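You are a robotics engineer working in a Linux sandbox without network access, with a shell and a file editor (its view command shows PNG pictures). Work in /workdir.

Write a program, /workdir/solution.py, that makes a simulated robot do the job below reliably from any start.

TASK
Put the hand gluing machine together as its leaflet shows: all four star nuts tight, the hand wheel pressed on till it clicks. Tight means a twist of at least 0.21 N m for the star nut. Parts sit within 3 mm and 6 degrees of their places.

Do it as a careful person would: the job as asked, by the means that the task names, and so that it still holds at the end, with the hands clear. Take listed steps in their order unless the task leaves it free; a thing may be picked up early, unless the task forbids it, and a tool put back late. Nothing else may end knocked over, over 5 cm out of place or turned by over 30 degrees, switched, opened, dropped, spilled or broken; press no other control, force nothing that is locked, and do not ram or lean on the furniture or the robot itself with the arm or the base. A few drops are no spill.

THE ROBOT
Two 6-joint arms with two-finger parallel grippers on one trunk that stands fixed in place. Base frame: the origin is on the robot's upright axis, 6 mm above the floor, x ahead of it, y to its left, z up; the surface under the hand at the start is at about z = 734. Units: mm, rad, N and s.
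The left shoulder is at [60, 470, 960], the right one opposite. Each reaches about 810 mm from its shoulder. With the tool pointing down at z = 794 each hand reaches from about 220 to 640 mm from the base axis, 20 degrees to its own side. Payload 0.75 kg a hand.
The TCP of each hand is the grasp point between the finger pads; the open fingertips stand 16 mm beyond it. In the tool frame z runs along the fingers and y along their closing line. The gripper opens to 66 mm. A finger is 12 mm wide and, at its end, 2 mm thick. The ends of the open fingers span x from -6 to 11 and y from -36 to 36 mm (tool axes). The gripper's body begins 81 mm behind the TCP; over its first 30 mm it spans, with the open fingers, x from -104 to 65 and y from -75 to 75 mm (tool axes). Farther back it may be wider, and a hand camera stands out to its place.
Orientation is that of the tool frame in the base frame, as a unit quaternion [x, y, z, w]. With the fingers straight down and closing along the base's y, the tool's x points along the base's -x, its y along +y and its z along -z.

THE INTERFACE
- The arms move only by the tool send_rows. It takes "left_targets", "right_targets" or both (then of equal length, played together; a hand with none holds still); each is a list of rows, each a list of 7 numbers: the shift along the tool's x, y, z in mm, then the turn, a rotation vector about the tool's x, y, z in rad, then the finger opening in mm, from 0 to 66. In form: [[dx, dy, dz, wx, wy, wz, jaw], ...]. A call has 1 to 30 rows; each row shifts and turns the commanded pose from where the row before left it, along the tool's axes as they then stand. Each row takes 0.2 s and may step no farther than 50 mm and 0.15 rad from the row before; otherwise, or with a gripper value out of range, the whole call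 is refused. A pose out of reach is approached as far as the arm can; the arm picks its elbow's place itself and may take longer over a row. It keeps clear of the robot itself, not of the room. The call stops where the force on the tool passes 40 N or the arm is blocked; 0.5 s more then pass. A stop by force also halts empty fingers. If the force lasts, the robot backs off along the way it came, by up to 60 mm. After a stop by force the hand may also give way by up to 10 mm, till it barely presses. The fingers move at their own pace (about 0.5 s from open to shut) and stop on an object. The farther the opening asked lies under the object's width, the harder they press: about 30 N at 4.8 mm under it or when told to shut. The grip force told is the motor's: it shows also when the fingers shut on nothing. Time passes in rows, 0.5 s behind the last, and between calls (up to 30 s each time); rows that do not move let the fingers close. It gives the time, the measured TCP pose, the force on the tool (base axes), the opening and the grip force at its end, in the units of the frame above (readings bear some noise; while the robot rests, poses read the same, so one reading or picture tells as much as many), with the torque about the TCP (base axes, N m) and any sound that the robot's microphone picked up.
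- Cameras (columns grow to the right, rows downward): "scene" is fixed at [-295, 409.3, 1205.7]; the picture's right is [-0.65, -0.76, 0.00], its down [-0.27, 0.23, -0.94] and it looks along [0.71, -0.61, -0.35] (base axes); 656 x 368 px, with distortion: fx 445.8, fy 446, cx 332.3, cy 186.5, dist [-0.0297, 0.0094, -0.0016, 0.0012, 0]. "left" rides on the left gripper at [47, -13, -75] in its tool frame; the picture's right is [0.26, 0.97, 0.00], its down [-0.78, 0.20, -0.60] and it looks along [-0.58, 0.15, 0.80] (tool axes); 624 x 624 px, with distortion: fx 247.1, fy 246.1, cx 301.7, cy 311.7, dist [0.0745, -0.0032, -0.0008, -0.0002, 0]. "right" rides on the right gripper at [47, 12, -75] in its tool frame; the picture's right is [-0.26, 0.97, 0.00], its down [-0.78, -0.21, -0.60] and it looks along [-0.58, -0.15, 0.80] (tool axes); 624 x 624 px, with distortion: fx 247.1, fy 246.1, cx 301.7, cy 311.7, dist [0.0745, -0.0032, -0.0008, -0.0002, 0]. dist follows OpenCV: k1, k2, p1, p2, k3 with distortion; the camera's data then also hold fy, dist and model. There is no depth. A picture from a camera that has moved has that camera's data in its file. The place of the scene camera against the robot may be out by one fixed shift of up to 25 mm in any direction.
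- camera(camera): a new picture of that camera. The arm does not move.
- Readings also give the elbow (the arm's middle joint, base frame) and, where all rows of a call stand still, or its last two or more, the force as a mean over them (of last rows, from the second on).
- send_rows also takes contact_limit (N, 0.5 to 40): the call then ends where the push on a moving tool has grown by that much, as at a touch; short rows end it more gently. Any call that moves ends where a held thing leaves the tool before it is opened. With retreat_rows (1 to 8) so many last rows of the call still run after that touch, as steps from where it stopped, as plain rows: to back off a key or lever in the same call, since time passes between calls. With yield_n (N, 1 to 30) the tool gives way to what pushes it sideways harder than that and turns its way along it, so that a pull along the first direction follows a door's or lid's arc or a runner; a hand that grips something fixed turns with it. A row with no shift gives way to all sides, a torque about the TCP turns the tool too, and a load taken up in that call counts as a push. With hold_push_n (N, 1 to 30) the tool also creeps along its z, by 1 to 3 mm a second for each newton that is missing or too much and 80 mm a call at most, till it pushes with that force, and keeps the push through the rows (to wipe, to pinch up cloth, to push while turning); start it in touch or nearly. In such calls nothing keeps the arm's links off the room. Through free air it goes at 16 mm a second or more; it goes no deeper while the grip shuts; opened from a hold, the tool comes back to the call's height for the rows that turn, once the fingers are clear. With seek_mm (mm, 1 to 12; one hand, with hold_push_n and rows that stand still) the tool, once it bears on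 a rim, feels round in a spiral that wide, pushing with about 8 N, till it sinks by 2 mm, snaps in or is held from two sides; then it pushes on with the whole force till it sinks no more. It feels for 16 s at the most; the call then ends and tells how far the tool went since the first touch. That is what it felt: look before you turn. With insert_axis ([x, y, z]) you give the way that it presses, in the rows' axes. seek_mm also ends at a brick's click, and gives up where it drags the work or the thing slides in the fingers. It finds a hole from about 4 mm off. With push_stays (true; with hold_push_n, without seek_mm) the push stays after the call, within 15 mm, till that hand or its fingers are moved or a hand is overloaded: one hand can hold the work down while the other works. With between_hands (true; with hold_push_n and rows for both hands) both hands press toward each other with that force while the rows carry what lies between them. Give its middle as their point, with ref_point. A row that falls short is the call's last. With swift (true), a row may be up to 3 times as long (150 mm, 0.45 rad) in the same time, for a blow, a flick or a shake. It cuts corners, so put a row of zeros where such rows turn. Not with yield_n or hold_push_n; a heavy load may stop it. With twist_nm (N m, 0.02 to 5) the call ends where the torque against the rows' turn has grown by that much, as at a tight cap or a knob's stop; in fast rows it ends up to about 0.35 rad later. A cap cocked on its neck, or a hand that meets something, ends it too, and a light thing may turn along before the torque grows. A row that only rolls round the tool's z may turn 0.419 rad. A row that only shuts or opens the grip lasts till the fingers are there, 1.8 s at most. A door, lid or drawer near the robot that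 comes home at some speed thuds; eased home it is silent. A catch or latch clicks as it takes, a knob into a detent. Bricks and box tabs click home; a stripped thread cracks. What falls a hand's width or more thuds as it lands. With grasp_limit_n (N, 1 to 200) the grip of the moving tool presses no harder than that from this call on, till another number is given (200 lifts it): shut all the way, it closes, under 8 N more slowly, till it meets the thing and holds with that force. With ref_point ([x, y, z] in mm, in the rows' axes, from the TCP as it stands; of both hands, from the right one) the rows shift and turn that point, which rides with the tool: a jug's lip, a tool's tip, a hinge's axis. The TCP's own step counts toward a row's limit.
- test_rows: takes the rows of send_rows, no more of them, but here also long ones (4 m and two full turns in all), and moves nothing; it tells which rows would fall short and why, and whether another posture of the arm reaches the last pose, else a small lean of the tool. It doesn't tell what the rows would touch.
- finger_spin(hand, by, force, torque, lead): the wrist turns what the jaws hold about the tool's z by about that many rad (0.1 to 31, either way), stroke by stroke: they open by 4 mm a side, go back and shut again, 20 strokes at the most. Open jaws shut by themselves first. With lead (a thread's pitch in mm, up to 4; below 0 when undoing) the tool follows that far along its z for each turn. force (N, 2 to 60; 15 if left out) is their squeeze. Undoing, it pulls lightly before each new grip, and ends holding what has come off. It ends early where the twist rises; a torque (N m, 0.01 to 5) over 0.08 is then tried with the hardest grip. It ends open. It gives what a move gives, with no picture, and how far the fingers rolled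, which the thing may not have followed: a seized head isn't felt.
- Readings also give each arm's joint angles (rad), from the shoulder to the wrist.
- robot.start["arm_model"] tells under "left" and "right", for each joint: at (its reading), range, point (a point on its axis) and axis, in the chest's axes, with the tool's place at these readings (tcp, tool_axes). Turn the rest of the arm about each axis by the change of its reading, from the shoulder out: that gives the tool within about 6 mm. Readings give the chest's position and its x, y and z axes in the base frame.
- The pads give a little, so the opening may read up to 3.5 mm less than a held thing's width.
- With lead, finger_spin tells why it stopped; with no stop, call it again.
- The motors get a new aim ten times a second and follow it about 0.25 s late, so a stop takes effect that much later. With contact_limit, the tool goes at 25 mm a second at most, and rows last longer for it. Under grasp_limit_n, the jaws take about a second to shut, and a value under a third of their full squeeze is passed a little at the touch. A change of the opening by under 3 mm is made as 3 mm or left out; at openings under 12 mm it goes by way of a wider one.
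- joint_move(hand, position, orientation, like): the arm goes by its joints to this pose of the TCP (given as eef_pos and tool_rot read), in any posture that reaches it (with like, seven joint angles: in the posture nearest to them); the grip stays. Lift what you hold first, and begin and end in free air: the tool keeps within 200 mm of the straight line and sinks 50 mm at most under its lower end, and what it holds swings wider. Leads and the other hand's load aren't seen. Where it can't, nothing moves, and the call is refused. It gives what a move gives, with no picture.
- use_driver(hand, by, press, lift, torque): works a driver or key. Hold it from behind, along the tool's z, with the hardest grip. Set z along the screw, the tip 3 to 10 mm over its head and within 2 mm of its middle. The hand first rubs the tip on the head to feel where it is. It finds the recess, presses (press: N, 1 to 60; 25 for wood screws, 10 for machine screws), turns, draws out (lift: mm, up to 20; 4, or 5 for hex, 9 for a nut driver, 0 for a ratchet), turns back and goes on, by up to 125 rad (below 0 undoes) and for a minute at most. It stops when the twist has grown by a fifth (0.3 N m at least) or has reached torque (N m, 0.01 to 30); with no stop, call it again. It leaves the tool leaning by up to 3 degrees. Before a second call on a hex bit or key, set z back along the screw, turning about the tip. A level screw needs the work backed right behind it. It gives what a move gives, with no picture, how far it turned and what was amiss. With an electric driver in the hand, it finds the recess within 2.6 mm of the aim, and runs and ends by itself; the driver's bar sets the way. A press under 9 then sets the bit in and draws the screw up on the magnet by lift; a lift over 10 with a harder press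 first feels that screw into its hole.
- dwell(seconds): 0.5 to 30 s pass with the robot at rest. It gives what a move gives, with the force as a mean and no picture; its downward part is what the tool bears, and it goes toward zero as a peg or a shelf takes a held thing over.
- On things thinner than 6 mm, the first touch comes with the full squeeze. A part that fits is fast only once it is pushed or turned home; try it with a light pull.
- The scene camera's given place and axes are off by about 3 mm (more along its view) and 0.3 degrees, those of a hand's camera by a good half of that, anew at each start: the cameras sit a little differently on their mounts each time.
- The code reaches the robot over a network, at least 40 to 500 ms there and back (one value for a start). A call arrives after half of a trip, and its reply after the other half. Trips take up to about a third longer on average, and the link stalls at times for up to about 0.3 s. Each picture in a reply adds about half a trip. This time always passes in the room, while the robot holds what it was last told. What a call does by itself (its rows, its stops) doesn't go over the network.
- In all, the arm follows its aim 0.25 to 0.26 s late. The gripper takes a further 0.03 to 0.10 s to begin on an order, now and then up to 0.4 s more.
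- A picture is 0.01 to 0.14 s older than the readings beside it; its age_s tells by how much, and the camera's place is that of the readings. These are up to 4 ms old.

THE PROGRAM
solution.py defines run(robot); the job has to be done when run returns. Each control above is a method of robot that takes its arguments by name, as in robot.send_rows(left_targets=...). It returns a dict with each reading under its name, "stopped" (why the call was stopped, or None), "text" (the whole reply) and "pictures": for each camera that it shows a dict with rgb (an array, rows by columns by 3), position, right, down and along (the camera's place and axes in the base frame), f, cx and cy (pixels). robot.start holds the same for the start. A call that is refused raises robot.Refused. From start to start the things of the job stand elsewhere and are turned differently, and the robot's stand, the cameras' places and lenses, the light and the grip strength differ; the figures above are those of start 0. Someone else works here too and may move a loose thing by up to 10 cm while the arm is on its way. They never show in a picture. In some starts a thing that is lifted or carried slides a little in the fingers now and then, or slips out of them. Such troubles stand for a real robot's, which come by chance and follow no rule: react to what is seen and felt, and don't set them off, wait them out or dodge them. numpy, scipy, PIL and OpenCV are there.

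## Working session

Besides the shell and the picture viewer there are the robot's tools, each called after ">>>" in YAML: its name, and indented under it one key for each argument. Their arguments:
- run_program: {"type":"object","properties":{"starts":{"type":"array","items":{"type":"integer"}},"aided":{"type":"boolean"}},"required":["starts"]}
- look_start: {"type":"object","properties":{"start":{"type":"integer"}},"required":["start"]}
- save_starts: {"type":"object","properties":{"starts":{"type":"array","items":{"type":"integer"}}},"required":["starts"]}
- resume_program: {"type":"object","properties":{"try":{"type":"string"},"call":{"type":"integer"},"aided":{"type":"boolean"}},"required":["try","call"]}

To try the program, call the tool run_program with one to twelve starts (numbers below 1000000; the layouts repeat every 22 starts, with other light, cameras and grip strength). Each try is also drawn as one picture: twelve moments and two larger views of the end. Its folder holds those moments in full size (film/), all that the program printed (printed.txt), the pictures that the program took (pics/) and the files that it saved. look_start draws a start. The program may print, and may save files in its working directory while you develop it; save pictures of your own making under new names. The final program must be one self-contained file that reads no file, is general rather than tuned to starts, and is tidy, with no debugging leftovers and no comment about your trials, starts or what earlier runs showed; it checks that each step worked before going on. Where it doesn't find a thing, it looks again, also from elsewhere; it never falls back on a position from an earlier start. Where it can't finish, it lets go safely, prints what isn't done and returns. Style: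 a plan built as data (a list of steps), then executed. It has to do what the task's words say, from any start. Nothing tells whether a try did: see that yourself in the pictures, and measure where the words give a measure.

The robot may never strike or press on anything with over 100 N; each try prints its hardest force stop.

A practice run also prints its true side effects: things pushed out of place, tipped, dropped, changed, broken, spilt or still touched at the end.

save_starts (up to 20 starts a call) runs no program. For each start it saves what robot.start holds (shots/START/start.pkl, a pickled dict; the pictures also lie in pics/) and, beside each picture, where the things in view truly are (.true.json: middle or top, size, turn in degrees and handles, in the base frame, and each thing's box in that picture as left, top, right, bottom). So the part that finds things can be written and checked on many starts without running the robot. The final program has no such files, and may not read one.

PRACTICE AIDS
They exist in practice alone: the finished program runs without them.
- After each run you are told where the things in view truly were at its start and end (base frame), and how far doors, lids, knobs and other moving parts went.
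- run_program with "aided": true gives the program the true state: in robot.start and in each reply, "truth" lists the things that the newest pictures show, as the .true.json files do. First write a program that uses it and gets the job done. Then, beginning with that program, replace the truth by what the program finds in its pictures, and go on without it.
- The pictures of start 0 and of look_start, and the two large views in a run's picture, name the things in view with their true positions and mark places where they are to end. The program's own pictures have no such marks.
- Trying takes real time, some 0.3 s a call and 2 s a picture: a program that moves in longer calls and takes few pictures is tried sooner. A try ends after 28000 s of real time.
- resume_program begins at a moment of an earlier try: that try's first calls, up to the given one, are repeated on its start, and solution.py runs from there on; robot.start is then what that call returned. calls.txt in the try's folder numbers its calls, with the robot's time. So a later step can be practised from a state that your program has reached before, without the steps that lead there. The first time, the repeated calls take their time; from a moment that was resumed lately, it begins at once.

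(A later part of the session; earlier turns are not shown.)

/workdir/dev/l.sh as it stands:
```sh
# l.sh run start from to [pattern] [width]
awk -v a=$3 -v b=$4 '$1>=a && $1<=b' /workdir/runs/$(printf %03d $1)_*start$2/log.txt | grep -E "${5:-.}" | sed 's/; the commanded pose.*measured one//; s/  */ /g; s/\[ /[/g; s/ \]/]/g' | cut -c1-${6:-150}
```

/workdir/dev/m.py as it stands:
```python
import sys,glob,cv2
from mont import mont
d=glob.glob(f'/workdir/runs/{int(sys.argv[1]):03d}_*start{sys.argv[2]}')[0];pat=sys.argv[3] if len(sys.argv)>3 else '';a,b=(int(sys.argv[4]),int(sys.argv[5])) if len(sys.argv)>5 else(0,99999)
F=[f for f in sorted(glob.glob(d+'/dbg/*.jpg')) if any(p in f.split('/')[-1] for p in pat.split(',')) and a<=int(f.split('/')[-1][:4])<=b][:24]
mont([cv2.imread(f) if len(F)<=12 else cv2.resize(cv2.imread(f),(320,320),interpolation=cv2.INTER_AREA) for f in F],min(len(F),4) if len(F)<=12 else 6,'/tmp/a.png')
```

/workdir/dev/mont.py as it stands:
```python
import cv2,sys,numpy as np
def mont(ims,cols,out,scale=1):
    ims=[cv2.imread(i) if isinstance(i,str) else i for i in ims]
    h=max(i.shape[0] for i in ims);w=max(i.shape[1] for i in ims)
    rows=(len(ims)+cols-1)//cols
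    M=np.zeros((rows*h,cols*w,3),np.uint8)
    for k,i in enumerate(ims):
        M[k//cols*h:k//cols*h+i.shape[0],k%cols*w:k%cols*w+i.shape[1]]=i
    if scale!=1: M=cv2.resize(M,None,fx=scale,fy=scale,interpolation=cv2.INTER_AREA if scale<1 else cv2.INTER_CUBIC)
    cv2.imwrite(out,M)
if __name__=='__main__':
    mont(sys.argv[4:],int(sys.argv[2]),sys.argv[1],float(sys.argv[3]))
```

>>> run_program:
  starts: [1,13,21,34,39,27,28,31,24,29,30,18]
  aided: true

```text
start 1: the program ran to its end; ended at 3355 s after 2042 calls; force stops 1, the hardest at 47 N; side effects: none; picture: runs/026_start1/film.png
truly, at the start (base frame, mm): small glue trough middle [353.0, -76.0, 763.0], turned -75.0 degrees; steel glue roller middle [629.0, -194.0, 772.0], turned 88.0 degrees; rubber top roller middle [614.0, -266.0, 772.0], turned 88.0 degrees; bearing block middle [532.0, 94.0, 765.0], turned -118.0 degrees; bearing block middle [613.0, 134.0, 765.0], turned -62.0 degrees; pressure pad middle [496.0, 270.0, 759.0], turned -154.0 degrees; rubber spring middle [594.0, 51.0, 753.0], turned 51.0 degrees; bridge bar middle [504.0, 158.0, 750.0], turned -91.0 degrees; bearing block middle [394.0, 169.0, 765.0], turned -110.0 degrees; bearing block middle [602.0, 189.0, 765.0], turned -70.0 degrees; pressure pad middle [572.0, 244.0, 759.0], turned -25.0 degrees; rubber spring middle [298.0, 47.0, 753.0], turned 6.0 degrees; bridge bar middle [400.0, 323.0, 750.0], turned 110.0 degrees; feed plate middle [370.0, 241.0, 766.0], turned 13.0 degrees; stripper comb middle [567.0, -395.0, 766.0], turned 8.0 degrees; star nut middle [421.0, 117.0, 754.0], turned 78.0 degrees
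truly, at the end (base frame, mm): small glue trough middle [517.0, -56.0, 775.0], turned -80.0 degrees; steel glue roller middle [519.0, -66.0, 804.0], turned 10.0 degrees; rubber top roller middle [517.0, -55.0, 845.0], turned -170.0 degrees; bearing block middle [502.0, 28.0, 832.0], turned -80.0 degrees; bearing block middle [532.0, -138.0, 832.0], turned -80.0 degrees; pressure pad middle [532.0, -138.0, 866.0], turned -80.0 degrees; rubber spring middle [532.0, -138.0, 878.0], turned 12.0 degrees; bridge bar middle [530.0, -137.0, 892.0], turned -80.0 degrees; bearing block middle [532.0, -138.0, 791.0], turned 100.0 degrees; bearing block middle [503.0, 29.0, 791.0], turned -80.0 degrees; pressure pad middle [503.0, 28.0, 866.0], turned -80.0 degrees; rubber spring middle [503.0, 27.0, 878.0], turned -78.0 degrees; bridge bar middle [503.0, 29.0, 892.0], turned -80.0 degrees; feed plate middle [469.0, -63.0, 827.0], turned -80.0 degrees; stripper comb middle [565.0, -46.0, 827.0], turned 100.0 degrees; star nut middle [531.0, 33.0, 906.0], turned 6.0 degrees
trough between its locators: the trough has slid too far in the fingers
steel roller in the lower blocks: the right arm was stopped: stopped in row 6 (right hand): the arm was blocked; the commanded pose is now the measured one
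steel roller in the lower blocks: the right arm was stopped: stopped in row 6 (right hand): the arm was blocked; the commanded pose is now the measured one
steel roller in the lower blocks: the right arm was stopped: stopped in row 27 (right hand): the arm was blocked; the commanded pose is now the measured one
steel roller in the lower blocks: the steel roller is not where it was
steel roller in the lower blocks: the steel roller does not sit right
pressure pad in the left slot: the pressure pad is not where it was
star nut tight on the rear left stud: the hand cannot turn the star nut
star nut tight on the rear right stud: the right arm was stopped: stopped in row 1 (right hand): the force on the tool passed its limit at 47 N (the readings are from after the stop); the commanded pose is now the measured one
hand wheel clicked onto the shaft: the hand wheel did not click
The machine is put together.

start 13: the program ran to its end; ended at 3144 s after 1869 calls; force stops 4, the hardest at 64 N; side effects: none; picture: runs/026_start13/film.png
truly, at the start (base frame, mm): small glue trough middle [388.0, -102.0, 759.0], turned -83.0 degrees; steel glue roller middle [598.0, -208.0, 768.0], turned 101.0 degrees; rubber top roller middle [599.0, -281.0, 768.0], turned 101.0 degrees; bearing block middle [499.0, 81.0, 762.0], turned -80.0 degrees; bearing block middle [573.0, 94.0, 762.0], turned -62.0 degrees; pressure pad middle [310.0, -107.0, 755.0], turned -109.0 degrees; rubber spring middle [253.0, 241.0, 749.0], turned 55.0 degrees; bridge bar middle [653.0, 69.0, 746.0], turned -154.0 degrees; bearing block middle [454.0, 126.0, 762.0], turned -86.0 degrees; bearing block middle [586.0, 194.0, 762.0], turned -90.0 degrees; pressure pad middle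 [623.0, -88.0, 755.0], turned 134.0 degrees; rubber spring middle [338.0, 47.0, 749.0], turned -80.0 degrees; bridge bar middle [628.0, 279.0, 746.0], turned -51.0 degrees; feed plate middle [382.0, 218.0, 762.0], turned 8.0 degrees; stripper comb middle [653.0, -376.0, 762.0], turned -23.0 degrees; star nut middle [599.0, 10.0, 750.0], turned -161.0 degrees
truly, at the end (base frame, mm): small glue trough middle [500.0, -89.0, 771.0], turned -82.0 degrees; steel glue roller middle [503.0, -100.0, 800.0], turned -172.0 degrees; rubber top roller middle [501.0, -87.0, 841.0], turned -172.0 degrees; bearing block middle [489.0, -5.0, 828.0], turned -82.0 degrees; pressure pad middle [489.0, -6.0, 862.0], turned -82.0 degrees; rubber spring middle [512.0, -172.0, 875.0], turned -109.0 degrees; bridge bar middle [488.0, -7.0, 888.0], turned -82.0 degrees; bearing block middle [489.0, -5.0, 788.0], turned -82.0 degrees; bearing block middle [513.0, -172.0, 788.0], turned -82.0 degrees; pressure pad middle [512.0, -172.0, 862.0], turned 98.0 degrees; rubber spring middle [489.0, -6.0, 875.0], turned -158.0 degrees; bridge bar middle [513.0, -172.0, 888.0], turned 98.0 degrees; feed plate middle [382.0, 218.0, 762.0], turned 8.0 degrees; stripper comb middle [646.0, -91.0, 745.0], turned -100.0 degrees; star nut middle [484.0, -176.0, 902.0], turned 148.0 degrees; star nut middle [541.0, -168.0, 902.0], turned 102.0 degrees
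bearing block low in the right slot: the left arm was stopped: stopped in row 6 (left hand): the held thing left the tool; the commanded pose is now the measured one
steel roller in the lower blocks: the right arm was stopped: stopped in row 6 (right hand): the arm was blocked; the commanded pose is now the measured one
bridge bar on the left studs: the left arm was stopped: stopped in row 5 (left hand): the held thing left the tool; the commanded pose is now the measured one
bridge bar on the right studs: the bridge bar is not where it was
star nut tight on the rear left stud: the hand cannot turn the star nut
stripper comb on the rear pins: the right arm was stopped: stopped in row 12 (right hand): the held thing left the tool; the commanded pose is now the measured one
stripper comb on the rear pins: no way was found to move the part
stripper comb on the rear pins: no way was found to move the part
stripper comb on the rear pins: no way was found to move the part
stripper comb on the rear pins: no way was found to move the part
stripper comb on the rear pins: no way was found to move the part
stripper comb on the rear pins: no way was found to move the part
stripper comb on the rear pins: no way was found to move the part
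stripper comb on the rear pins: no way was found to move the part
stripper comb on the rear pins: no way was found to move the part
Stopping: too many tries
Not done: stripper comb on the rear pins
Not done: feed plate on the front pins
Not done: hand wheel clicked onto the shaft

start 21: the program ran to its end; ended at 1981 s after 1145 calls; force stops 0; side effects: none; picture: runs/026_start21/film.png
truly, at the start (base frame, mm): small glue trough middle [355.0, -348.0, 766.0], turned -73.0 degrees; steel glue roller middle [553.0, -444.0, 775.0], turned 113.0 degrees; rubber top roller middle [569.0, -516.0, 775.0], turned 113.0 degrees; bearing block middle [467.0, -165.0, 768.0], turned -103.0 degrees; bearing block middle [613.0, -160.0, 768.0], turned -64.0 degrees; pressure pad middle [624.0, -213.0, 761.0], turned 84.0 degrees; rubber spring middle [678.0, -254.0, 756.0], turned 180.0 degrees; bridge bar middle [665.0, -111.0, 753.0], turned -177.0 degrees; bearing block middle [437.0, -94.0, 768.0], turned -99.0 degrees; bearing block middle [555.0, -179.0, 768.0], turned -91.0 degrees; pressure pad middle [317.0, -80.0, 761.0], turned 94.0 degrees; rubber spring middle [528.0, 26.0, 756.0], turned -17.0 degrees; bridge bar middle [569.0, -48.0, 753.0], turned 47.0 degrees; feed plate middle [377.0, -8.0, 769.0], turned 10.0 degrees; stripper comb middle [633.0, -636.0, 769.0], turned 2.0 degrees; star nut middle [346.0, -136.0, 757.0], turned -69.0 degrees
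truly, at the end (base frame, mm): small glue trough middle [499.0, -315.0, 778.0], turned 98.0 degrees; steel glue roller middle [502.0, -325.0, 807.0], turned -172.0 degrees; rubber top roller middle [501.0, -316.0, 848.0], turned -172.0 degrees; bearing block middle [488.0, -230.0, 835.0], turned -82.0 degrees; pressure pad middle [512.0, -397.0, 869.0], turned 99.0 degrees; rubber spring middle [487.0, -231.0, 881.0], turned 153.0 degrees; bridge bar middle [513.0, -397.0, 895.0], turned 98.0 degrees; bearing block middle [488.0, -231.0, 794.0], turned -82.0 degrees; bearing block middle [513.0, -398.0, 835.0], turned -82.0 degrees; pressure pad middle [487.0, -231.0, 869.0], turned -81.0 degrees; rubber spring middle [511.0, -397.0, 881.0], turned -63.0 degrees; bridge bar middle [488.0, -231.0, 895.0], turned -82.0 degrees; feed plate middle [452.0, -321.0, 830.0], turned -82.0 degrees; stripper comb middle [548.0, -307.0, 830.0], turned 98.0 degrees; star nut middle [516.0, -227.0, 909.0], turned -152.0 degrees; star nut middle [484.0, -401.0, 909.0], turned -72.0 degrees
trough between its locators: the right arm was stopped: stopped in row 7 (right hand): the held thing left the tool; the commanded pose is now the measured one
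bridge bar on the left studs: the left arm was stopped: stopped in row 4 (left hand): the held thing left the tool; the commanded pose is now the measured one
bridge bar on the right studs: the bridge bar is not where it was
stripper comb on the rear pins: the right arm was stopped: stopped in row 6 (right hand): the held thing left the tool; the commanded pose is now the measured one
The machine is put together.

start 34: the program ran to its end; ended at 2890 s after 1716 calls; force stops 2, the hardest at 40 N; side effects: none; picture: runs/026_start34/film.png
truly, at the start (base frame, mm): small glue trough middle [331.0, -110.0, 758.0], turned -81.0 degrees; steel glue roller middle [592.0, -233.0, 767.0], turned 98.0 degrees; rubber top roller middle [590.0, -306.0, 767.0], turned 98.0 degrees; bearing block middle [417.0, 26.0, 761.0], turned -76.0 degrees; bearing block middle [564.0, 71.0, 761.0], turned -36.0 degrees; pressure pad middle [308.0, 23.0, 754.0], turned -95.0 degrees; rubber spring middle [359.0, 37.0, 748.0], turned 159.0 degrees; bridge bar middle [539.0, 230.0, 745.0], turned 8.0 degrees; bearing block middle [434.0, 118.0, 761.0], turned -109.0 degrees; bearing block middle [524.0, 144.0, 761.0], turned -101.0 degrees; pressure pad middle [229.0, 252.0, 754.0], turned 54.0 degrees; rubber spring middle [442.0, -237.0, 748.0], turned -111.0 degrees; bridge bar middle [435.0, 253.0, 745.0], turned 11.0 degrees; feed plate middle [341.0, 194.0, 761.0], turned 2.0 degrees; stripper comb middle [498.0, -419.0, 761.0], turned 4.0 degrees; star nut middle [478.0, 34.0, 749.0], turned 142.0 degrees
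truly, at the end (base frame, mm): small glue trough middle [454.0, -103.0, 770.0], turned -78.0 degrees; steel glue roller middle [456.0, -114.0, 799.0], turned 12.0 degrees; rubber top roller middle [454.0, -105.0, 840.0], turned -168.0 degrees; bearing block middle [437.0, -21.0, 827.0], turned 102.0 degrees; bearing block middle [470.0, -186.0, 827.0], turned 102.0 degrees; pressure pad middle [437.0, -21.0, 861.0], turned -78.0 degrees; rubber spring middle [438.0, -21.0, 874.0], turned 164.0 degrees; bridge bar middle [470.0, -186.0, 887.0], turned -78.0 degrees; bearing block middle [471.0, -186.0, 787.0], turned -78.0 degrees; bearing block middle [437.0, -21.0, 787.0], turned -78.0 degrees; pressure pad middle [471.0, -185.0, 861.0], turned 102.0 degrees; rubber spring middle [471.0, -185.0, 874.0], turned 164.0 degrees; bridge bar middle [437.0, -22.0, 887.0], turned 102.0 degrees; feed plate middle [406.0, -113.0, 822.0], turned -79.0 degrees; star nut middle [442.0, -192.0, 901.0], turned -52.0 degrees; star nut middle [499.0, -180.0, 901.0], turned 7.0 degrees
bearing block low in the left slot: the left arm was stopped: stopped in row 6 (left hand): the held thing left the tool; the commanded pose is now the measured one
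bearing block high in the right slot: the left arm was stopped: stopped in row 12 (left hand): the held thing left the tool; the commanded pose is now the measured one
bridge bar on the right studs: the left arm was stopped: stopped in row 5 (left hand): the held thing left the tool; the commanded pose is now the measured one
The machine is put together.

start 39: the program ran to its end; ended at 1770 s after 1000 calls; force stops 0; side effects: none; picture: runs/026_start39/film.png
truly, at the start (base frame, mm): small glue trough middle [325.0, -437.0, 765.0], turned -124.0 degrees; steel glue roller middle [564.0, -641.0, 774.0], turned 75.0 degrees; rubber top roller middle [534.0, -707.0, 774.0], turned 75.0 degrees; bearing block middle [458.0, -250.0, 768.0], turned -128.0 degrees; bearing block middle [507.0, -314.0, 768.0], turned -79.0 degrees; pressure pad middle [497.0, -99.0, 761.0], turned -9.0 degrees; rubber spring middle [326.0, -562.0, 756.0], turned 39.0 degrees; bearing block middle [637.0, -309.0, 768.0], turned -91.0 degrees; bearing block middle [561.0, -193.0, 768.0], turned -75.0 degrees; pressure pad middle [310.0, -298.0, 761.0], turned -9.0 degrees; rubber spring middle [365.0, -264.0, 756.0], turned -99.0 degrees; bridge bar middle [620.0, -411.0, 752.0], turned 84.0 degrees; feed plate middle [363.0, -136.0, 768.0], turned -21.0 degrees; stripper comb middle [505.0, -803.0, 768.0], turned -24.0 degrees; star nut middle [390.0, -331.0, 756.0], turned -139.0 degrees; star nut middle [503.0, -176.0, 756.0], turned 68.0 degrees
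truly, at the end (base frame, mm): small glue trough middle [468.0, -457.0, 777.0], turned -100.0 degrees; steel glue roller middle [466.0, -467.0, 806.0], turned -10.0 degrees; rubber top roller middle [468.0, -457.0, 847.0], turned 170.0 degrees; bearing block middle [454.0, -539.0, 834.0], turned -100.0 degrees; pressure pad middle [454.0, -538.0, 868.0], turned -100.0 degrees; rubber spring middle [454.0, -538.0, 881.0], turned 48.0 degrees; bridge bar middle [454.0, -538.0, 894.0], turned 80.0 degrees; bearing block middle [454.0, -538.0, 794.0], turned -100.0 degrees; bearing block middle [483.0, -372.0, 834.0], turned -100.0 degrees; pressure pad middle [484.0, -373.0, 868.0], turned -100.0 degrees; rubber spring middle [483.0, -373.0, 881.0], turned -154.0 degrees; bridge bar middle [483.0, -372.0, 894.0], turned 80.0 degrees; feed plate middle [421.0, -447.0, 829.0], turned -100.0 degrees; stripper comb middle [516.0, -464.0, 829.0], turned 80.0 degrees; star nut middle [425.0, -533.0, 908.0], turned 135.0 degrees; star nut middle [512.0, -378.0, 908.0], turned -14.0 degrees
bearing block low in the right slot: the bearing block is not where it was
The machine is put together.

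start 27: the program ran to its end; ended at 1205 s after 544 calls; force stops 7, the hardest at 49 N; side effects: none; picture: runs/026_start27/film.png
truly, at the start (base frame, mm): small glue trough middle [283.0, -199.0, 759.0], turned -83.0 degrees; steel glue roller middle [471.0, -377.0, 768.0], turned 88.0 degrees; rubber top roller middle [455.0, -449.0, 768.0], turned 88.0 degrees; bearing block middle [452.0, -42.0, 761.0], turned -93.0 degrees; bearing block middle [577.0, -44.0, 761.0], turned -70.0 degrees; pressure pad middle [377.0, -65.0, 755.0], turned -164.0 degrees; rubber spring middle [405.0, -6.0, 749.0], turned -67.0 degrees; bridge bar middle [618.0, 208.0, 746.0], turned -71.0 degrees; bearing block middle [424.0, 46.0, 761.0], turned -68.0 degrees; bearing block middle [516.0, -74.0, 761.0], turned -71.0 degrees; pressure pad middle [585.0, -130.0, 755.0], turned -166.0 degrees; rubber spring middle [537.0, 15.0, 749.0], turned 56.0 degrees; bridge bar middle [542.0, 97.0, 746.0], turned 126.0 degrees; feed plate middle [350.0, 111.0, 762.0], turned -1.0 degrees; stripper comb middle [480.0, -553.0, 762.0], turned -1.0 degrees; star nut middle [268.0, -45.0, 750.0], turned -114.0 degrees
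truly, at the end (base frame, mm): small glue trough middle [428.0, -204.0, 771.0], turned 90.0 degrees; steel glue roller middle [429.0, -217.0, 800.0], turned 0.0 degrees; rubber top roller middle [455.0, -449.0, 768.0], turned 88.0 degrees; bearing block middle [373.0, 380.0, 752.0], turned -78.0 degrees; bearing block middle [429.0, -288.0, 787.0], turned -89.0 degrees; pressure pad middle [377.0, -65.0, 755.0], turned -164.0 degrees; rubber spring middle [405.0, -6.0, 749.0], turned -67.0 degrees; bearing block middle [429.0, -120.0, 787.0], turned -89.0 degrees; bearing block middle [516.0, -74.0, 761.0], turned -71.0 degrees; pressure pad middle [585.0, -130.0, 755.0], turned -166.0 degrees; rubber spring middle [537.0, 15.0, 749.0], turned 56.0 degrees; bridge bar middle [542.0, 97.0, 746.0], turned 126.0 degrees; feed plate middle [350.0, 111.0, 762.0], turned -1.0 degrees; stripper comb middle [480.0, -553.0, 762.0], turned -1.0 degrees; star nut middle [268.0, -45.0, 750.0], turned -114.0 degrees; star nut middle [297.0, 6.0, 750.0], turned 92.0 degrees
lock high in the left slot: the bearing block is not where it was
bearing block high in the left slot: the bearing block was not found
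bearing block high in the left slot: the left arm was stopped: stopped in row 1 (left hand): the force on the tool passed its limit at 49 N (the readings are from after the stop); the commanded pose is now the measured one
bearing block high in the left slot: the left arm was stopped: stopped in row 1 (left hand): the force on the tool passed its limit at 40 N (the readings are from after the stop); the commanded pose is now the measured one
bearing block high in the left slot: the left arm was stopped: stopped in row 1 (left hand): the force on the tool passed its limit at 47 N (the readings are from after the stop); the commanded pose is now the measured one
bearing block high in the left slot: the left arm was stopped: stopped in row 1 (left hand): the force on the tool passed its limit at 40 N (the readings are from after the stop); the commanded pose is now the measured one
bearing block high in the left slot: the left arm was stopped: stopped in row 1 (left hand): the force on the tool passed its limit at 46 N (the readings are from after the stop); the commanded pose is now the measured one
bearing block high in the left slot: the fingers did not get round the bearing block
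bearing block high in the left slot: the left arm was stopped: stopped in row 1 (left hand): the force on the tool passed its limit at 46 N (the readings are from after the stop); the commanded pose is now the measured one
bearing block high in the left slot: the left arm was stopped: stopped in row 5 (left hand): the force on the tool passed its limit at 40 N (the readings are from after the stop); the commanded pose is now the measured one
Stopping: too many tries
Not done: bearing block high in the left slot
Not done: bearing block high in the right slot
Not done: rubber roller in the upper blocks
Not done: pressure pad in the left slot
Not done: pressure pad in the right slot
Not done: rubber spring on the left pad
Not done: rubber spring on the right pad
Not done: bridge bar on the left studs
Not done: bridge bar on the right studs
Not done: star nut tight on the rear left stud
Not done: star nut tight on the front left stud
Not done: star nut tight on the rear right stud
Not done: star nut tight on the front right stud
Not done: stripper comb on the rear pins
Not done: feed plate on the front pins
Not done: hand wheel clicked onto the shaft

start 28: the program ran to its end; ended at 2783 s after 1564 calls; force stops 0; side effects: none; picture: runs/026_start28/film.png
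truly, at the start (base frame, mm): small glue trough middle [336.0, -130.0, 752.0], turned -88.0 degrees; steel glue roller middle [593.0, -270.0, 761.0], turned 82.0 degrees; rubber top roller middle [571.0, -340.0, 761.0], turned 82.0 degrees; bearing block middle [481.0, 55.0, 754.0], turned -80.0 degrees; bearing block middle [605.0, 68.0, 754.0], turned -109.0 degrees; pressure pad middle [575.0, -107.0, 747.0], turned -108.0 degrees; rubber spring middle [428.0, 176.0, 742.0], turned 24.0 degrees; bridge bar middle [528.0, 201.0, 739.0], turned -94.0 degrees; bearing block middle [496.0, 134.0, 754.0], turned -102.0 degrees; bearing block middle [439.0, 10.0, 754.0], turned -91.0 degrees; pressure pad middle [537.0, 66.0, 747.0], turned 2.0 degrees; rubber spring middle [405.0, 112.0, 742.0], turned 34.0 degrees; bridge bar middle [624.0, 309.0, 739.0], turned -169.0 degrees; feed plate middle [300.0, 123.0, 755.0], turned 2.0 degrees; stripper comb middle [475.0, -462.0, 755.0], turned 13.0 degrees; star nut middle [323.0, -9.0, 743.0], turned 136.0 degrees
truly, at the end (base frame, mm): small glue trough middle [466.0, -120.0, 764.0], turned -88.0 degrees; steel glue roller middle [467.0, -131.0, 793.0], turned 2.0 degrees; rubber top roller middle [467.0, -121.0, 833.0], turned -177.0 degrees; bearing block middle [463.0, -36.0, 820.0], turned 92.0 degrees; bearing block middle [470.0, -204.0, 780.0], turned -88.0 degrees; pressure pad middle [470.0, -204.0, 854.0], turned -88.0 degrees; rubber spring middle [470.0, -204.0, 867.0], turned -34.0 degrees; bridge bar middle [471.0, -204.0, 881.0], turned 93.0 degrees; bearing block middle [464.0, -36.0, 780.0], turned -88.0 degrees; bearing block middle [470.0, -204.0, 820.0], turned -88.0 degrees; pressure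 pad middle [464.0, -36.0, 854.0], turned 92.0 degrees; rubber spring middle [463.0, -36.0, 867.0], turned -45.0 degrees; bridge bar middle [463.0, -37.0, 881.0], turned -88.0 degrees; feed plate middle [418.0, -121.0, 816.0], turned -88.0 degrees; stripper comb middle [516.0, -118.0, 816.0], turned 92.0 degrees; star nut middle [499.0, -203.0, 895.0], turned -3.0 degrees
pressure pad in the right slot: the pressure pad is not where it was
The machine is put together.

start 31: the program ran to its end; ended at 2247 s after 1113 calls; force stops 1, the hardest at 40 N; side effects: none; picture: runs/026_start31/film.png
truly, at the start (base frame, mm): small glue trough middle [259.0, -263.0, 767.0], turned -97.0 degrees; steel glue roller middle [493.0, -348.0, 776.0], turned 79.0 degrees; rubber top roller middle [467.0, -416.0, 776.0], turned 79.0 degrees; bearing block middle [470.0, -56.0, 769.0], turned -89.0 degrees; bearing block middle [529.0, -23.0, 769.0], turned -82.0 degrees; pressure pad middle [266.0, -15.0, 762.0], turned -73.0 degrees; rubber spring middle [325.0, -63.0, 757.0], turned 119.0 degrees; bridge bar middle [590.0, 143.0, 754.0], turned 108.0 degrees; bearing block middle [477.0, 18.0, 769.0], turned -93.0 degrees; bearing block middle [536.0, 42.0, 769.0], turned -91.0 degrees; pressure pad middle [465.0, 94.0, 762.0], turned -113.0 degrees; rubber spring middle [592.0, -73.0, 757.0], turned -27.0 degrees; bridge bar middle [597.0, 52.0, 754.0], turned -170.0 degrees; feed plate middle [288.0, 115.0, 770.0], turned -24.0 degrees; stripper comb middle [494.0, -534.0, 770.0], turned 10.0 degrees; star nut middle [246.0, -123.0, 758.0], turned 84.0 degrees
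truly, at the end (base frame, mm): steel glue roller middle [413.0, -201.0, 808.0], turned -6.0 degrees; rubber top roller middle [415.0, -189.0, 848.0], turned 174.0 degrees; bearing block middle [406.0, -273.0, 835.0], turned 84.0 degrees; bearing block middle [405.0, -273.0, 795.0], turned 84.0 degrees; bearing block middle [423.0, -105.0, 795.0], turned -96.0 degrees; pressure pad middle [405.0, -273.0, 869.0], turned -96.0 degrees; rubber spring middle [405.0, -273.0, 882.0], turned -65.0 degrees; bridge bar middle [406.0, -272.0, 896.0], turned 84.0 degrees; feed plate middle [367.0, -184.0, 831.0], turned -96.0 degrees; stripper comb middle [463.0, -194.0, 831.0], turned 84.0 degrees; star nut middle [452.0, -109.0, 910.0], turned -12.0 degrees; star nut middle [395.0, -103.0, 910.0], turned 172.0 degrees; star nut middle [377.0, -270.0, 910.0], turned -121.0 degrees; star nut middle [434.0, -276.0, 910.0], turned 144.0 degrees; hand wheel middle [403.0, -301.0, 808.0], turned -6.0 degrees; banded pack of grey covers middle [345.0, 420.0, 760.0], turned -88.0 degrees
pressure pad in the right slot: the pressure pad is not where it was
bridge bar on the right studs: the bridge bar is not where it was
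The machine is put together.

start 24: the program ran to its end; ended at 1708 s after 958 calls; force stops 0; side effects: none; picture: runs/026_start24/film.png
truly, at the start (base frame, mm): small glue trough middle [271.0, -253.0, 762.0], turned -100.0 degrees; steel glue roller middle [486.0, -395.0, 771.0], turned 94.0 degrees; rubber top roller middle [478.0, -467.0, 771.0], turned 94.0 degrees; bearing block middle [437.0, -115.0, 765.0], turned -88.0 degrees; bearing block middle [574.0, -135.0, 765.0], turned -112.0 degrees; pressure pad middle [358.0, 95.0, 758.0], turned 119.0 degrees; rubber spring middle [485.0, -86.0, 752.0], turned 158.0 degrees; bridge bar middle [541.0, 2.0, 749.0], turned 117.0 degrees; bearing block middle [557.0, -82.0, 765.0], turned -81.0 degrees; bearing block middle [444.0, -5.0, 765.0], turned -75.0 degrees; pressure pad middle [373.0, -118.0, 758.0], turned 156.0 degrees; rubber spring middle [578.0, -313.0, 752.0], turned -14.0 degrees; bridge bar middle [548.0, 123.0, 749.0], turned 134.0 degrees; feed plate middle [303.0, -3.0, 765.0], turned -1.0 degrees; stripper comb middle [505.0, -591.0, 765.0], turned -6.0 degrees; star nut middle [523.0, -277.0, 753.0], turned 55.0 degrees
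truly, at the end (base frame, mm): small glue trough middle [428.0, -254.0, 774.0], turned 91.0 degrees; steel glue roller middle [428.0, -264.0, 803.0], turned -179.0 degrees; rubber top roller middle [428.0, -254.0, 844.0], turned -179.0 degrees; bearing block middle [429.0, -337.0, 831.0], turned -89.0 degrees; bearing block middle [427.0, -169.0, 831.0], turned 91.0 degrees; pressure pad middle [429.0, -337.0, 865.0], turned 91.0 degrees; rubber spring middle [429.0, -338.0, 878.0], turned -134.0 degrees; bridge bar middle [428.0, -169.0, 891.0], turned 91.0 degrees; bearing block middle [429.0, -337.0, 791.0], turned 91.0 degrees; pressure pad middle [428.0, -169.0, 865.0], turned -89.0 degrees; rubber spring middle [427.0, -169.0, 878.0], turned 37.0 degrees; bridge bar middle [430.0, -336.0, 891.0], turned -90.0 degrees; feed plate middle [380.0, -253.0, 826.0], turned -89.0 degrees; stripper comb middle [477.0, -252.0, 826.0], turned 90.0 degrees; star nut middle [400.0, -337.0, 905.0], turned 143.0 degrees; star nut middle [398.0, -169.0, 905.0], turned 144.0 degrees
The machine is put together.

start 29: the program ran to its end; ended at 1813 s after 1068 calls; force stops 0; side effects: none; picture: runs/026_start29/film.png
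truly, at the start (base frame, mm): small glue trough middle [341.0, -250.0, 758.0], turned -68.0 degrees; steel glue roller middle [578.0, -365.0, 767.0], turned 102.0 degrees; rubber top roller middle [580.0, -438.0, 767.0], turned 102.0 degrees; bearing block middle [470.0, -65.0, 760.0], turned -89.0 degrees; bearing block middle [544.0, -68.0, 760.0], turned -64.0 degrees; pressure pad middle [515.0, 158.0, 753.0], turned 87.0 degrees; rubber spring middle [430.0, 106.0, 748.0], turned -86.0 degrees; bridge bar middle [596.0, -212.0, 745.0], turned -61.0 degrees; bearing block middle [458.0, 26.0, 760.0], turned -75.0 degrees; bearing block middle [470.0, -108.0, 760.0], turned -89.0 degrees; pressure pad middle [384.0, -104.0, 753.0], turned 3.0 degrees; rubber spring middle [618.0, -158.0, 748.0], turned -176.0 degrees; bridge bar middle [388.0, 147.0, 745.0], turned 90.0 degrees; feed plate middle [326.0, 5.0, 761.0], turned 35.0 degrees; stripper comb middle [576.0, -552.0, 761.0], turned 4.0 degrees; star nut middle [304.0, -123.0, 749.0], turned -55.0 degrees
truly, at the end (base frame, mm): small glue trough middle [474.0, -242.0, 770.0], turned -83.0 degrees; steel glue roller middle [474.0, -253.0, 799.0], turned 7.0 degrees; rubber top roller middle [473.0, -243.0, 839.0], turned -173.0 degrees; bearing block middle [463.0, -159.0, 827.0], turned -83.0 degrees; bearing block middle [483.0, -326.0, 786.0], turned -83.0 degrees; pressure pad middle [483.0, -326.0, 860.0], turned -83.0 degrees; rubber spring middle [463.0, -157.0, 873.0], turned -145.0 degrees; bridge bar middle [462.0, -158.0, 887.0], turned 98.0 degrees; bearing block middle [462.0, -158.0, 786.0], turned -83.0 degrees; bearing block middle [483.0, -325.0, 827.0], turned -83.0 degrees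; pressure pad middle [463.0, -158.0, 860.0], turned 97.0 degrees; rubber spring middle [484.0, -326.0, 873.0], turned 133.0 degrees; bridge bar middle [483.0, -325.0, 887.0], turned -83.0 degrees; feed plate middle [425.0, -248.0, 822.0], turned -83.0 degrees; stripper comb middle [521.0, -235.0, 822.0], turned 97.0 degrees; star nut middle [492.0, -155.0, 901.0], turned -156.0 degrees
trough between its locators: the trough has slid too far in the fingers
trough between its locators: the trough is not where it was
The machine is put together.

start 30: the program ran to its end; ended at 2128 s after 1189 calls; force stops 0; side effects: none; picture: runs/026_start30/film.png
truly, at the start (base frame, mm): small glue trough middle [324.0, -280.0, 754.0], turned -98.0 degrees; steel glue roller middle [524.0, -401.0, 763.0], turned 92.0 degrees; rubber top roller middle [514.0, -474.0, 763.0], turned 92.0 degrees; bearing block middle [469.0, -60.0, 756.0], turned -81.0 degrees; bearing block middle [631.0, -111.0, 756.0], turned -123.0 degrees; pressure pad middle [475.0, -111.0, 749.0], turned 74.0 degrees; rubber spring middle [548.0, -339.0, 744.0], turned -108.0 degrees; bridge bar middle [561.0, 112.0, 741.0], turned -150.0 degrees; bearing block middle [444.0, -12.0, 756.0], turned -97.0 degrees; bearing block middle [562.0, -38.0, 756.0], turned -123.0 degrees; pressure pad middle [296.0, -86.0, 749.0], turned 122.0 degrees; rubber spring middle [577.0, -128.0, 744.0], turned -130.0 degrees; bridge bar middle [457.0, 155.0, 741.0], turned 88.0 degrees; feed plate middle [411.0, 78.0, 757.0], turned -10.0 degrees; stripper comb middle [428.0, -577.0, 757.0], turned 2.0 degrees; star nut middle [318.0, 9.0, 745.0], turned 75.0 degrees
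truly, at the end (base frame, mm): small glue trough middle [452.0, -242.0, 766.0], turned -94.0 degrees; steel glue roller middle [452.0, -252.0, 795.0], turned -4.0 degrees; rubber top roller middle [453.0, -242.0, 835.0], turned 176.0 degrees; bearing block middle [448.0, -325.0, 782.0], turned 86.0 degrees; bearing block middle [448.0, -325.0, 822.0], turned 86.0 degrees; pressure pad middle [448.0, -325.0, 856.0], turned 86.0 degrees; bridge bar middle [459.0, -157.0, 883.0], turned 86.0 degrees; bearing block middle [459.0, -157.0, 782.0], turned -94.0 degrees; bearing block middle [458.0, -157.0, 822.0], turned 86.0 degrees; pressure pad middle [458.0, -157.0, 856.0], turned 86.0 degrees; rubber spring middle [448.0, -324.0, 869.0], turned -112.0 degrees; bridge bar middle [448.0, -325.0, 883.0], turned 86.0 degrees; feed plate middle [405.0, -238.0, 818.0], turned -94.0 degrees; stripper comb middle [501.0, -245.0, 818.0], turned 86.0 degrees; star nut middle [487.0, -159.0, 897.0], turned -112.0 degrees; star nut middle [419.0, -323.0, 897.0], turned -129.0 degrees
bridge bar on the left studs: the right arm was stopped: stopped in row 6 (right hand): the held thing left the tool; the commanded pose is now the measured one
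bridge bar on the right studs: the right arm was stopped: stopped in row 6 (right hand): the held thing left the tool; the commanded pose is now the measured one
The machine is put together.

start 18: the program ran to its end; ended at 851 s after 444 calls; force stops 0; side effects: none; picture: runs/026_start18/film.png
truly, at the start (base frame, mm): small glue trough middle [225.0, -161.0, 760.0], turned -129.0 degrees; steel glue roller middle [326.0, -511.0, 770.0], turned 65.0 degrees; rubber top roller middle [284.0, -571.0, 770.0], turned 65.0 degrees; bearing block middle [455.0, -195.0, 763.0], turned -126.0 degrees; bearing block middle [509.0, -234.0, 763.0], turned -123.0 degrees; pressure pad middle [416.0, -124.0, 756.0], turned -109.0 degrees; rubber spring middle [463.0, -299.0, 751.0], turned 9.0 degrees; bridge bar middle [541.0, -121.0, 748.0], turned -97.0 degrees; bearing block middle [490.0, -159.0, 763.0], turned -119.0 degrees; bearing block middle [555.0, -200.0, 763.0], turned -122.0 degrees; pressure pad middle [407.0, -382.0, 756.0], turned 106.0 degrees; rubber spring middle [363.0, -5.0, 751.0], turned -80.0 degrees; bridge bar middle [582.0, -47.0, 748.0], turned -114.0 degrees; feed plate middle [401.0, 41.0, 764.0], turned -35.0 degrees; stripper comb middle [145.0, -595.0, 764.0], turned -23.0 degrees; star nut middle [391.0, -182.0, 752.0], turned -27.0 degrees
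truly, at the end (base frame, mm): small glue trough middle [226.0, -162.0, 760.0], turned -130.0 degrees; steel glue roller middle [326.0, -511.0, 770.0], turned 65.0 degrees; rubber top roller middle [284.0, -571.0, 770.0], turned 65.0 degrees; bearing block middle [455.0, -195.0, 763.0], turned -126.0 degrees; bearing block middle [379.0, -248.0, 789.0], turned -126.0 degrees; pressure pad middle [416.0, -124.0, 756.0], turned -109.0 degrees; rubber spring middle [463.0, -299.0, 751.0], turned 9.0 degrees; bridge bar middle [541.0, -121.0, 748.0], turned -97.0 degrees; bearing block middle [490.0, -159.0, 763.0], turned -119.0 degrees; bearing block middle [281.0, -384.0, 789.0], turned 54.0 degrees; pressure pad middle [407.0, -382.0, 756.0], turned 106.0 degrees; rubber spring middle [363.0, -5.0, 751.0], turned -80.0 degrees; bridge bar middle [582.0, -47.0, 748.0], turned -114.0 degrees; feed plate middle [401.0, 41.0, 764.0], turned -35.0 degrees; stripper comb middle [145.0, -595.0, 764.0], turned -23.0 degrees; star nut middle [391.0, -182.0, 752.0], turned -27.0 degrees
trough between its locators: the right arm was stopped: stopped in row 6 (right hand): the held thing left the tool; the commanded pose is now the measured one
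trough between its locators: the right arm was stopped: stopped in row 6 (right hand): the held thing left the tool; the commanded pose is now the measured one
trough between its locators: the right arm was stopped: stopped in row 6 (right hand): the held thing left the tool; the commanded pose is now the measured one
trough between its locators: the right arm was stopped: stopped in row 6 (right hand): the held thing left the tool; the commanded pose is now the measured one
trough between its locators: the right arm was stopped: stopped in row 6 (right hand): the held thing left the tool; the commanded pose is now the measured one
trough between its locators: the right arm was stopped: stopped in row 6 (right hand): the held thing left the tool; the commanded pose is now the measured one
trough between its locators: the right arm was stopped: stopped in row 6 (right hand): the held thing left the tool; the commanded pose is now the measured one
trough between its locators: the right arm was stopped: stopped in row 6 (right hand): the held thing left the tool; the commanded pose is now the measured one
trough between its locators: the right arm was stopped: stopped in row 6 (right hand): the held thing left the tool; the commanded pose is now the measured one
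trough between its locators: the right arm was stopped: stopped in row 6 (right hand): the held thing left the tool; the commanded pose is now the measured one
Stopping: too many tries
Not done: trough between its locators
Not done: steel roller in the lower blocks
Not done: bearing block high in the left slot
Not done: bearing block high in the right slot
Not done: rubber roller in the upper blocks
Not done: pressure pad in the left slot
Not done: pressure pad in the right slot
Not done: rubber spring on the left pad
Not done: rubber spring on the right pad
Not done: bridge bar on the left studs
Not done: bridge bar on the right studs
Not done: star nut tight on the rear left stud
Not done: star nut tight on the front left stud
Not done: star nut tight on the rear right stud
Not done: star nut tight on the front right stud
Not done: stripper comb on the rear pins
Not done: feed plate on the front pins
Not done: hand wheel clicked onto the shaft
```

```bash
cd /workdir/dev; bash l.sh 26 27 150 420 "MOVE|TROUBLE|STOP|SEARCH|gripped|SEAT|in hand|measure" 170 | head -80
```

```text
 152 gripped 39.4 40 [0.7 -0.5 0.7 -0.1 -0. 0.1]
 154 in hand [0.7 -0.3 -0.5 0. 0.2 0.1] 0.70 
 157 in hand [0.5 0.1 -0.2 -0. -0.2 0.] 0.79 
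 161 in hand [0.8 0.2 -0.7 -0. 0.1 0.1] 0.80 
 174 SEAT steel roller [-0. -0.7 0.1 0.1 0. 0.1] 0.76
 176 MOVE bearing block None left cost 4.4 drop 0 [0. -8.5 29.8 23.5 23.5 -87.8] t 44.5
 179 measure bearing block [-0.1 0.2 -0.4 0.1 -0. 0.] 0.87
 181 measure bearing block [-0. 0.2 -0.3 0.1 -0.1 -0.] 0.88
 187 gripped 34.7 35.4 [0.6 1.5 -0.3 -0.8 -0.3 0.3]
 189 in hand [-0.7 0.5 -0.1 0.4 -0.4 -0.1] 0.88 
 192 in hand [0. -0. 0. 0. 0.1 -0.] 0.88 
 199 measure bearing block [-2.2 -2.1 0.1 -0.1 0. 1.1] 0.33
 199 TROUBLE the bearing block is not where it was
 216 SEARCH bearing block [308.9 -99.4 759.7] [311.3 -98.6 746.3] [1.3 0. -9.9] 0.00 0.21
 230 SEARCH bearing block [300. -150. 759.7] [309.8 -102.2 745.8] [1.5 2. -9.7] 0.00 0.19
 243 SEARCH bearing block [300. 75. 759.7] [307.4 -98.5 759.8] [-0.2 -0.3 10.] 0.09 0.23
 258 SEARCH bearing block [525. -150. 759.7] [318. -99.2 762.2] [-3.5 -0.3 9.4] 0.17 0.28
 272 SEARCH bearing block [300. -375. 759.7] [312.5 -97.3 748.8] [-4.2 -1.5 -8.9] 0.00 0.28
 285 SEARCH bearing block [525. 75. 759.7] [306.7 -110.5 757.2] [0.5 0.1 10.] 0.13 0.28
 297 SEARCH bearing block [525. -375. 759.7] [305.4 -101.9 758.8] [-1.9 -0.8 9.8] 0.00 0.22
 308 SEARCH bearing block [300. 300. 759.7] [308.6 -95.6 750.] [-0.5 -0.1 -10.] 0.00 0.25
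 319 SEARCH bearing block [525. 300. 759.7] [311. -99.6 760.2] [-0.4 0.5 10.] 0.11 0.22
 333 SEARCH bearing block [300. -600. 759.7] [305.4 -100.6 757.9] [-0.5 0. 10.] 0.29 0.20
 345 SEARCH bearing block [525. -600. 759.7] [316.8 -117.2 762.2] [-0.4 -2.1 9.8] 0.62 0.19
 355 SEARCH2 [316.3 -112.8 751.6] [-0.6 -1. -9.9] 0.00 0.21
 355 TROUBLE the bearing block was not found
 370 SEARCH bearing block [308.9 -99.4 759.7] [308.4 -99.4 760.2] [0.5 -0.2 10.] 0.04 0.21
 382 SEARCH bearing block [300. -150. 759.7] [307. -99.8 748.] [-1.1 0.8 -9.9] 0.00 0.21
 393 SEARCH bearing block [300. 75. 759.7] [309.8 -97.8 749.6] [-0.4 -0.1 -10.] 0.00 0.24
 409 SEARCH bearing block [525. -150. 759.7] [312.5 -96.3 750.7] [0.7 0.8 -9.9] 0.00 0.26
```

```bash
cd /workdir/dev; bash l.sh 26 27 186 200 "." 170; bash l.sh 26 27 420 560 "MOVE|TROUBLE|STOP|SEARCH|gripped|SEAT|in hand|measure" 150 | head -60; rm -f /tmp/a.png; python m.py 26 27 measure,inhand 186 200
```

```text
 186 > 1 [-1.6 -0.1 0.6 4. 3.5 -7.2] F [-6.3 6.2 0.4] w 53.0 
 187 gripped 34.7 35.4 [0.6 1.5 -0.3 -0.8 -0.3 0.3]
 188 > 6 [-0.8 1.7 -5.2 6.6 4.2 -1.6] F [0.4 -0.5 -5.2] w 34.7 
 189 in hand [-0.7 0.5 -0.1 0.4 -0.4 -0.1] 0.88 
 190 > 9 [3.2 2. 0.9 4.5 -3.4 7.6] F [4.3 -7. -3.7] w 34.7 
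 191 > 9 [-0.2 -1.6 4.4 -8.3 -2.2 -1.6] F [0.9 -1.3 0.9] w 34.7 
 192 in hand [0. -0. 0. 0. 0.1 -0.] 0.88 
 193 > 5 [-1.2 -0.2 0.5 3.8 3. -3.7] F [-3. 6. 0.5] w 34.7 
 193 settle [1.3 0.1 -0.4 -3.7 -3.1 3.8]
 194 > 3 [0.1 -0.3 0.2 -1.7 -5. -1.] F [1.4 -0.4 0.5] w 34.7 
 195 > 2 [0.7 -1.2 3.1 -7. -5.1 4.5] F [-2. 2.8 1.3] w 34.7 
 196 > 1 [0.4 0.2 -0.1 0.6 1.6 6.3] F [3. -8.3 -4.] w 34.7 
 198 > 6 [-1. 0.2 -4.8 -0.1 2.2 -3.2] F [0.6 -2.3 -4.8] w 48.8 
 199 measure bearing block [-2.2 -2.1 0.1 -0.1 0. 1.1] 0.33
 199 TROUBLE the bearing block is not where it was
 200 > 1 [0. 0. 0.1 0.5 -0.4 -0.4] F [1.1 -1.9 -5.8] w 48.8 
 421 SEARCH bearing block [300. -375. 759.7] [305.3 -91.5 761.1] [0.1 0.4 10.] 0.16 0.21
 435 SEARCH bearing block [525. 75. 759.7] [309.5 -99.5 760.4] [3.5 0.1 9.4] 0.00 0.29
 447 SEARCH bearing block [525. -375. 759.7] [316.3 -97.8 759.7] [-0.2 0.7 10.] 0.33 0.21
 458 SEARCH bearing block [300. 300. 759.7] [370.9 379.4 750.8] [0.1 -10. -0.2] 0.69 0.40
 458 MOVE bearing block None left cost 4.9 drop 0 [0. -4.3 30.1 39. -39. 83.7] t 1043.7
 462 measure bearing block [-0.1 -0. -0.2 0.2 -0.1 0.3] 0.76
 464 measure bearing block [-0. -0.4 0.4 -0.2 -0.1 -0.] 0.74
 466 STOP stopped in row 1 (left hand): the force on the tool passed its limit at 49 N (the readings are from after the stop) [-1.9, -2.9, 9.1] 52.3 [
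 466 TROUBLE the left arm was stopped: stopped in row 1 (left hand): the force on the tool passed its limit at 49 N (the readings are from after the s
 468 MOVE bearing block None left cost 4.9 drop 0 [0. -8.1 26.3 31.3 31.3 -86.] t 1068.7
 472 measure bearing block [-0.5 0.5 0.2 -0.8 -0.1 0.1] 0.78
 474 measure bearing block [0.1 -0.2 -0.2 -0.5 -0.1 -0.2] 0.79
 479 STOP stopped in row 1 (left hand): the force on the tool passed its limit at 40 N (the readings are from after the stop) [-0.3, -1.0, 6.7] 53.4 [
 479 TROUBLE the left arm was stopped: stopped in row 1 (left hand): the force on the tool passed its limit at 40 N (the readings are from after the s
 481 MOVE bearing block None left cost 6.3 drop 0 [0. -4.3 30.1 39. -39. 83.7] t 1089.7
 485 measure bearing block [1.3 -0.5 -0.5 0.3 -0.1 1.1] 0.77
 487 measure bearing block [0. -0. 0.2 0.2 -0.1 0.] 0.77
 489 STOP stopped in row 1 (left hand): the force on the tool passed its limit at 47 N (the readings are from after the stop) [-2.0, -2.2, 9.6] 52.3 [
 489 TROUBLE the left arm was stopped: stopped in row 1 (left hand): the force on the tool passed its limit at 47 N (the readings are from after the s
 491 MOVE bearing block None left cost 6.8 drop 0 [0. 8.1 26.3 -31.3 31.3 86.] t 1107.8
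 495 measure bearing block [-0.3 0.3 0.4 -0.3 0. -0.1] 0.79
 497 measure bearing block [0. -0. -0. -0. -0. -0.1] 0.80
 500 STOP stopped in row 1 (left hand): the force on the tool passed its limit at 40 N (the readings are from after the stop) [0.5, -1.4, 6.8] 53.4 [3
 500 TROUBLE the left arm was stopped: stopped in row 1 (left hand): the force on the tool passed its limit at 40 N (the readings are from after the s
 502 MOVE bearing block None left cost 7.6 drop 0 [0. -4.3 30.1 39. -39. 83.7] t 1126.6
 506 measure bearing block [2.7 -0.3 -0.2 0.3 -0. 0.6] 0.76
 508 measure bearing block [-0.1 0. -0. 0.2 -0. 0.2] 0.76
 510 STOP stopped in row 1 (left hand): the force on the tool passed its limit at 46 N (the readings are from after the stop) [-2.3, -2.3, 9.5] 52.3 [
 510 TROUBLE the left arm was stopped: stopped in row 1 (left hand): the force on the tool passed its limit at 46 N (the readings are from after the s
 512 MOVE bearing block None left cost 8.9 drop 0 [0. -8.1 26.3 31.3 31.3 -86.] t 1144.9
 516 measure bearing block [-0.4 0. 0.3 -0.3 0.2 -0.] 0.77
 518 measure bearing block [0.1 -0.2 0.2 -0.1 0. -0.1] 0.79
 522 TROUBLE the fingers did not get round the bearing block
 524 MOVE bearing block None left cost 9.1 drop 0 [0. 4.3 30.1 -39. -39. -83.7] t 1164.9
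 527 measure bearing block [1.5 0.2 -0.8 0.2 -0.1 0.1] 0.75
 529 measure bearing block [0.2 -0.1 -0.2 0.3 -0.3 0.] 0.74
 531 STOP stopped in row 1 (left hand): the force on the tool passed its limit at 46 N (the readings are from after the stop) [-3.7, -1.8, 8.6] 52.3 [
 531 TROUBLE the left arm was stopped: stopped in row 1 (left hand): the force on the tool passed its limit at 46 N (the readings are from after the s
 533 MOVE bearing block None left cost 8.9 drop 0 [0. 7.8 17.1 -76.6 76.6 64.3] t 1182.3
 537 measure bearing block [-0.5 0.7 0.5 0.1 0. -0.1] 0.77
 539 measure bearing block [-0.1 0. 0.1 -0.1 0.1 0.] 0.79
 540 STOP stopped in row 5 (left hand): the force on the tool passed its limit at 40 N (the readings are from after the stop) [-1.4, 0.6, 5.5] 52.6 [3
 540 TROUBLE the left arm was stopped: stopped in row 5 (left hand): the force on the tool passed its limit at 40 N (the readings are from after the s
```

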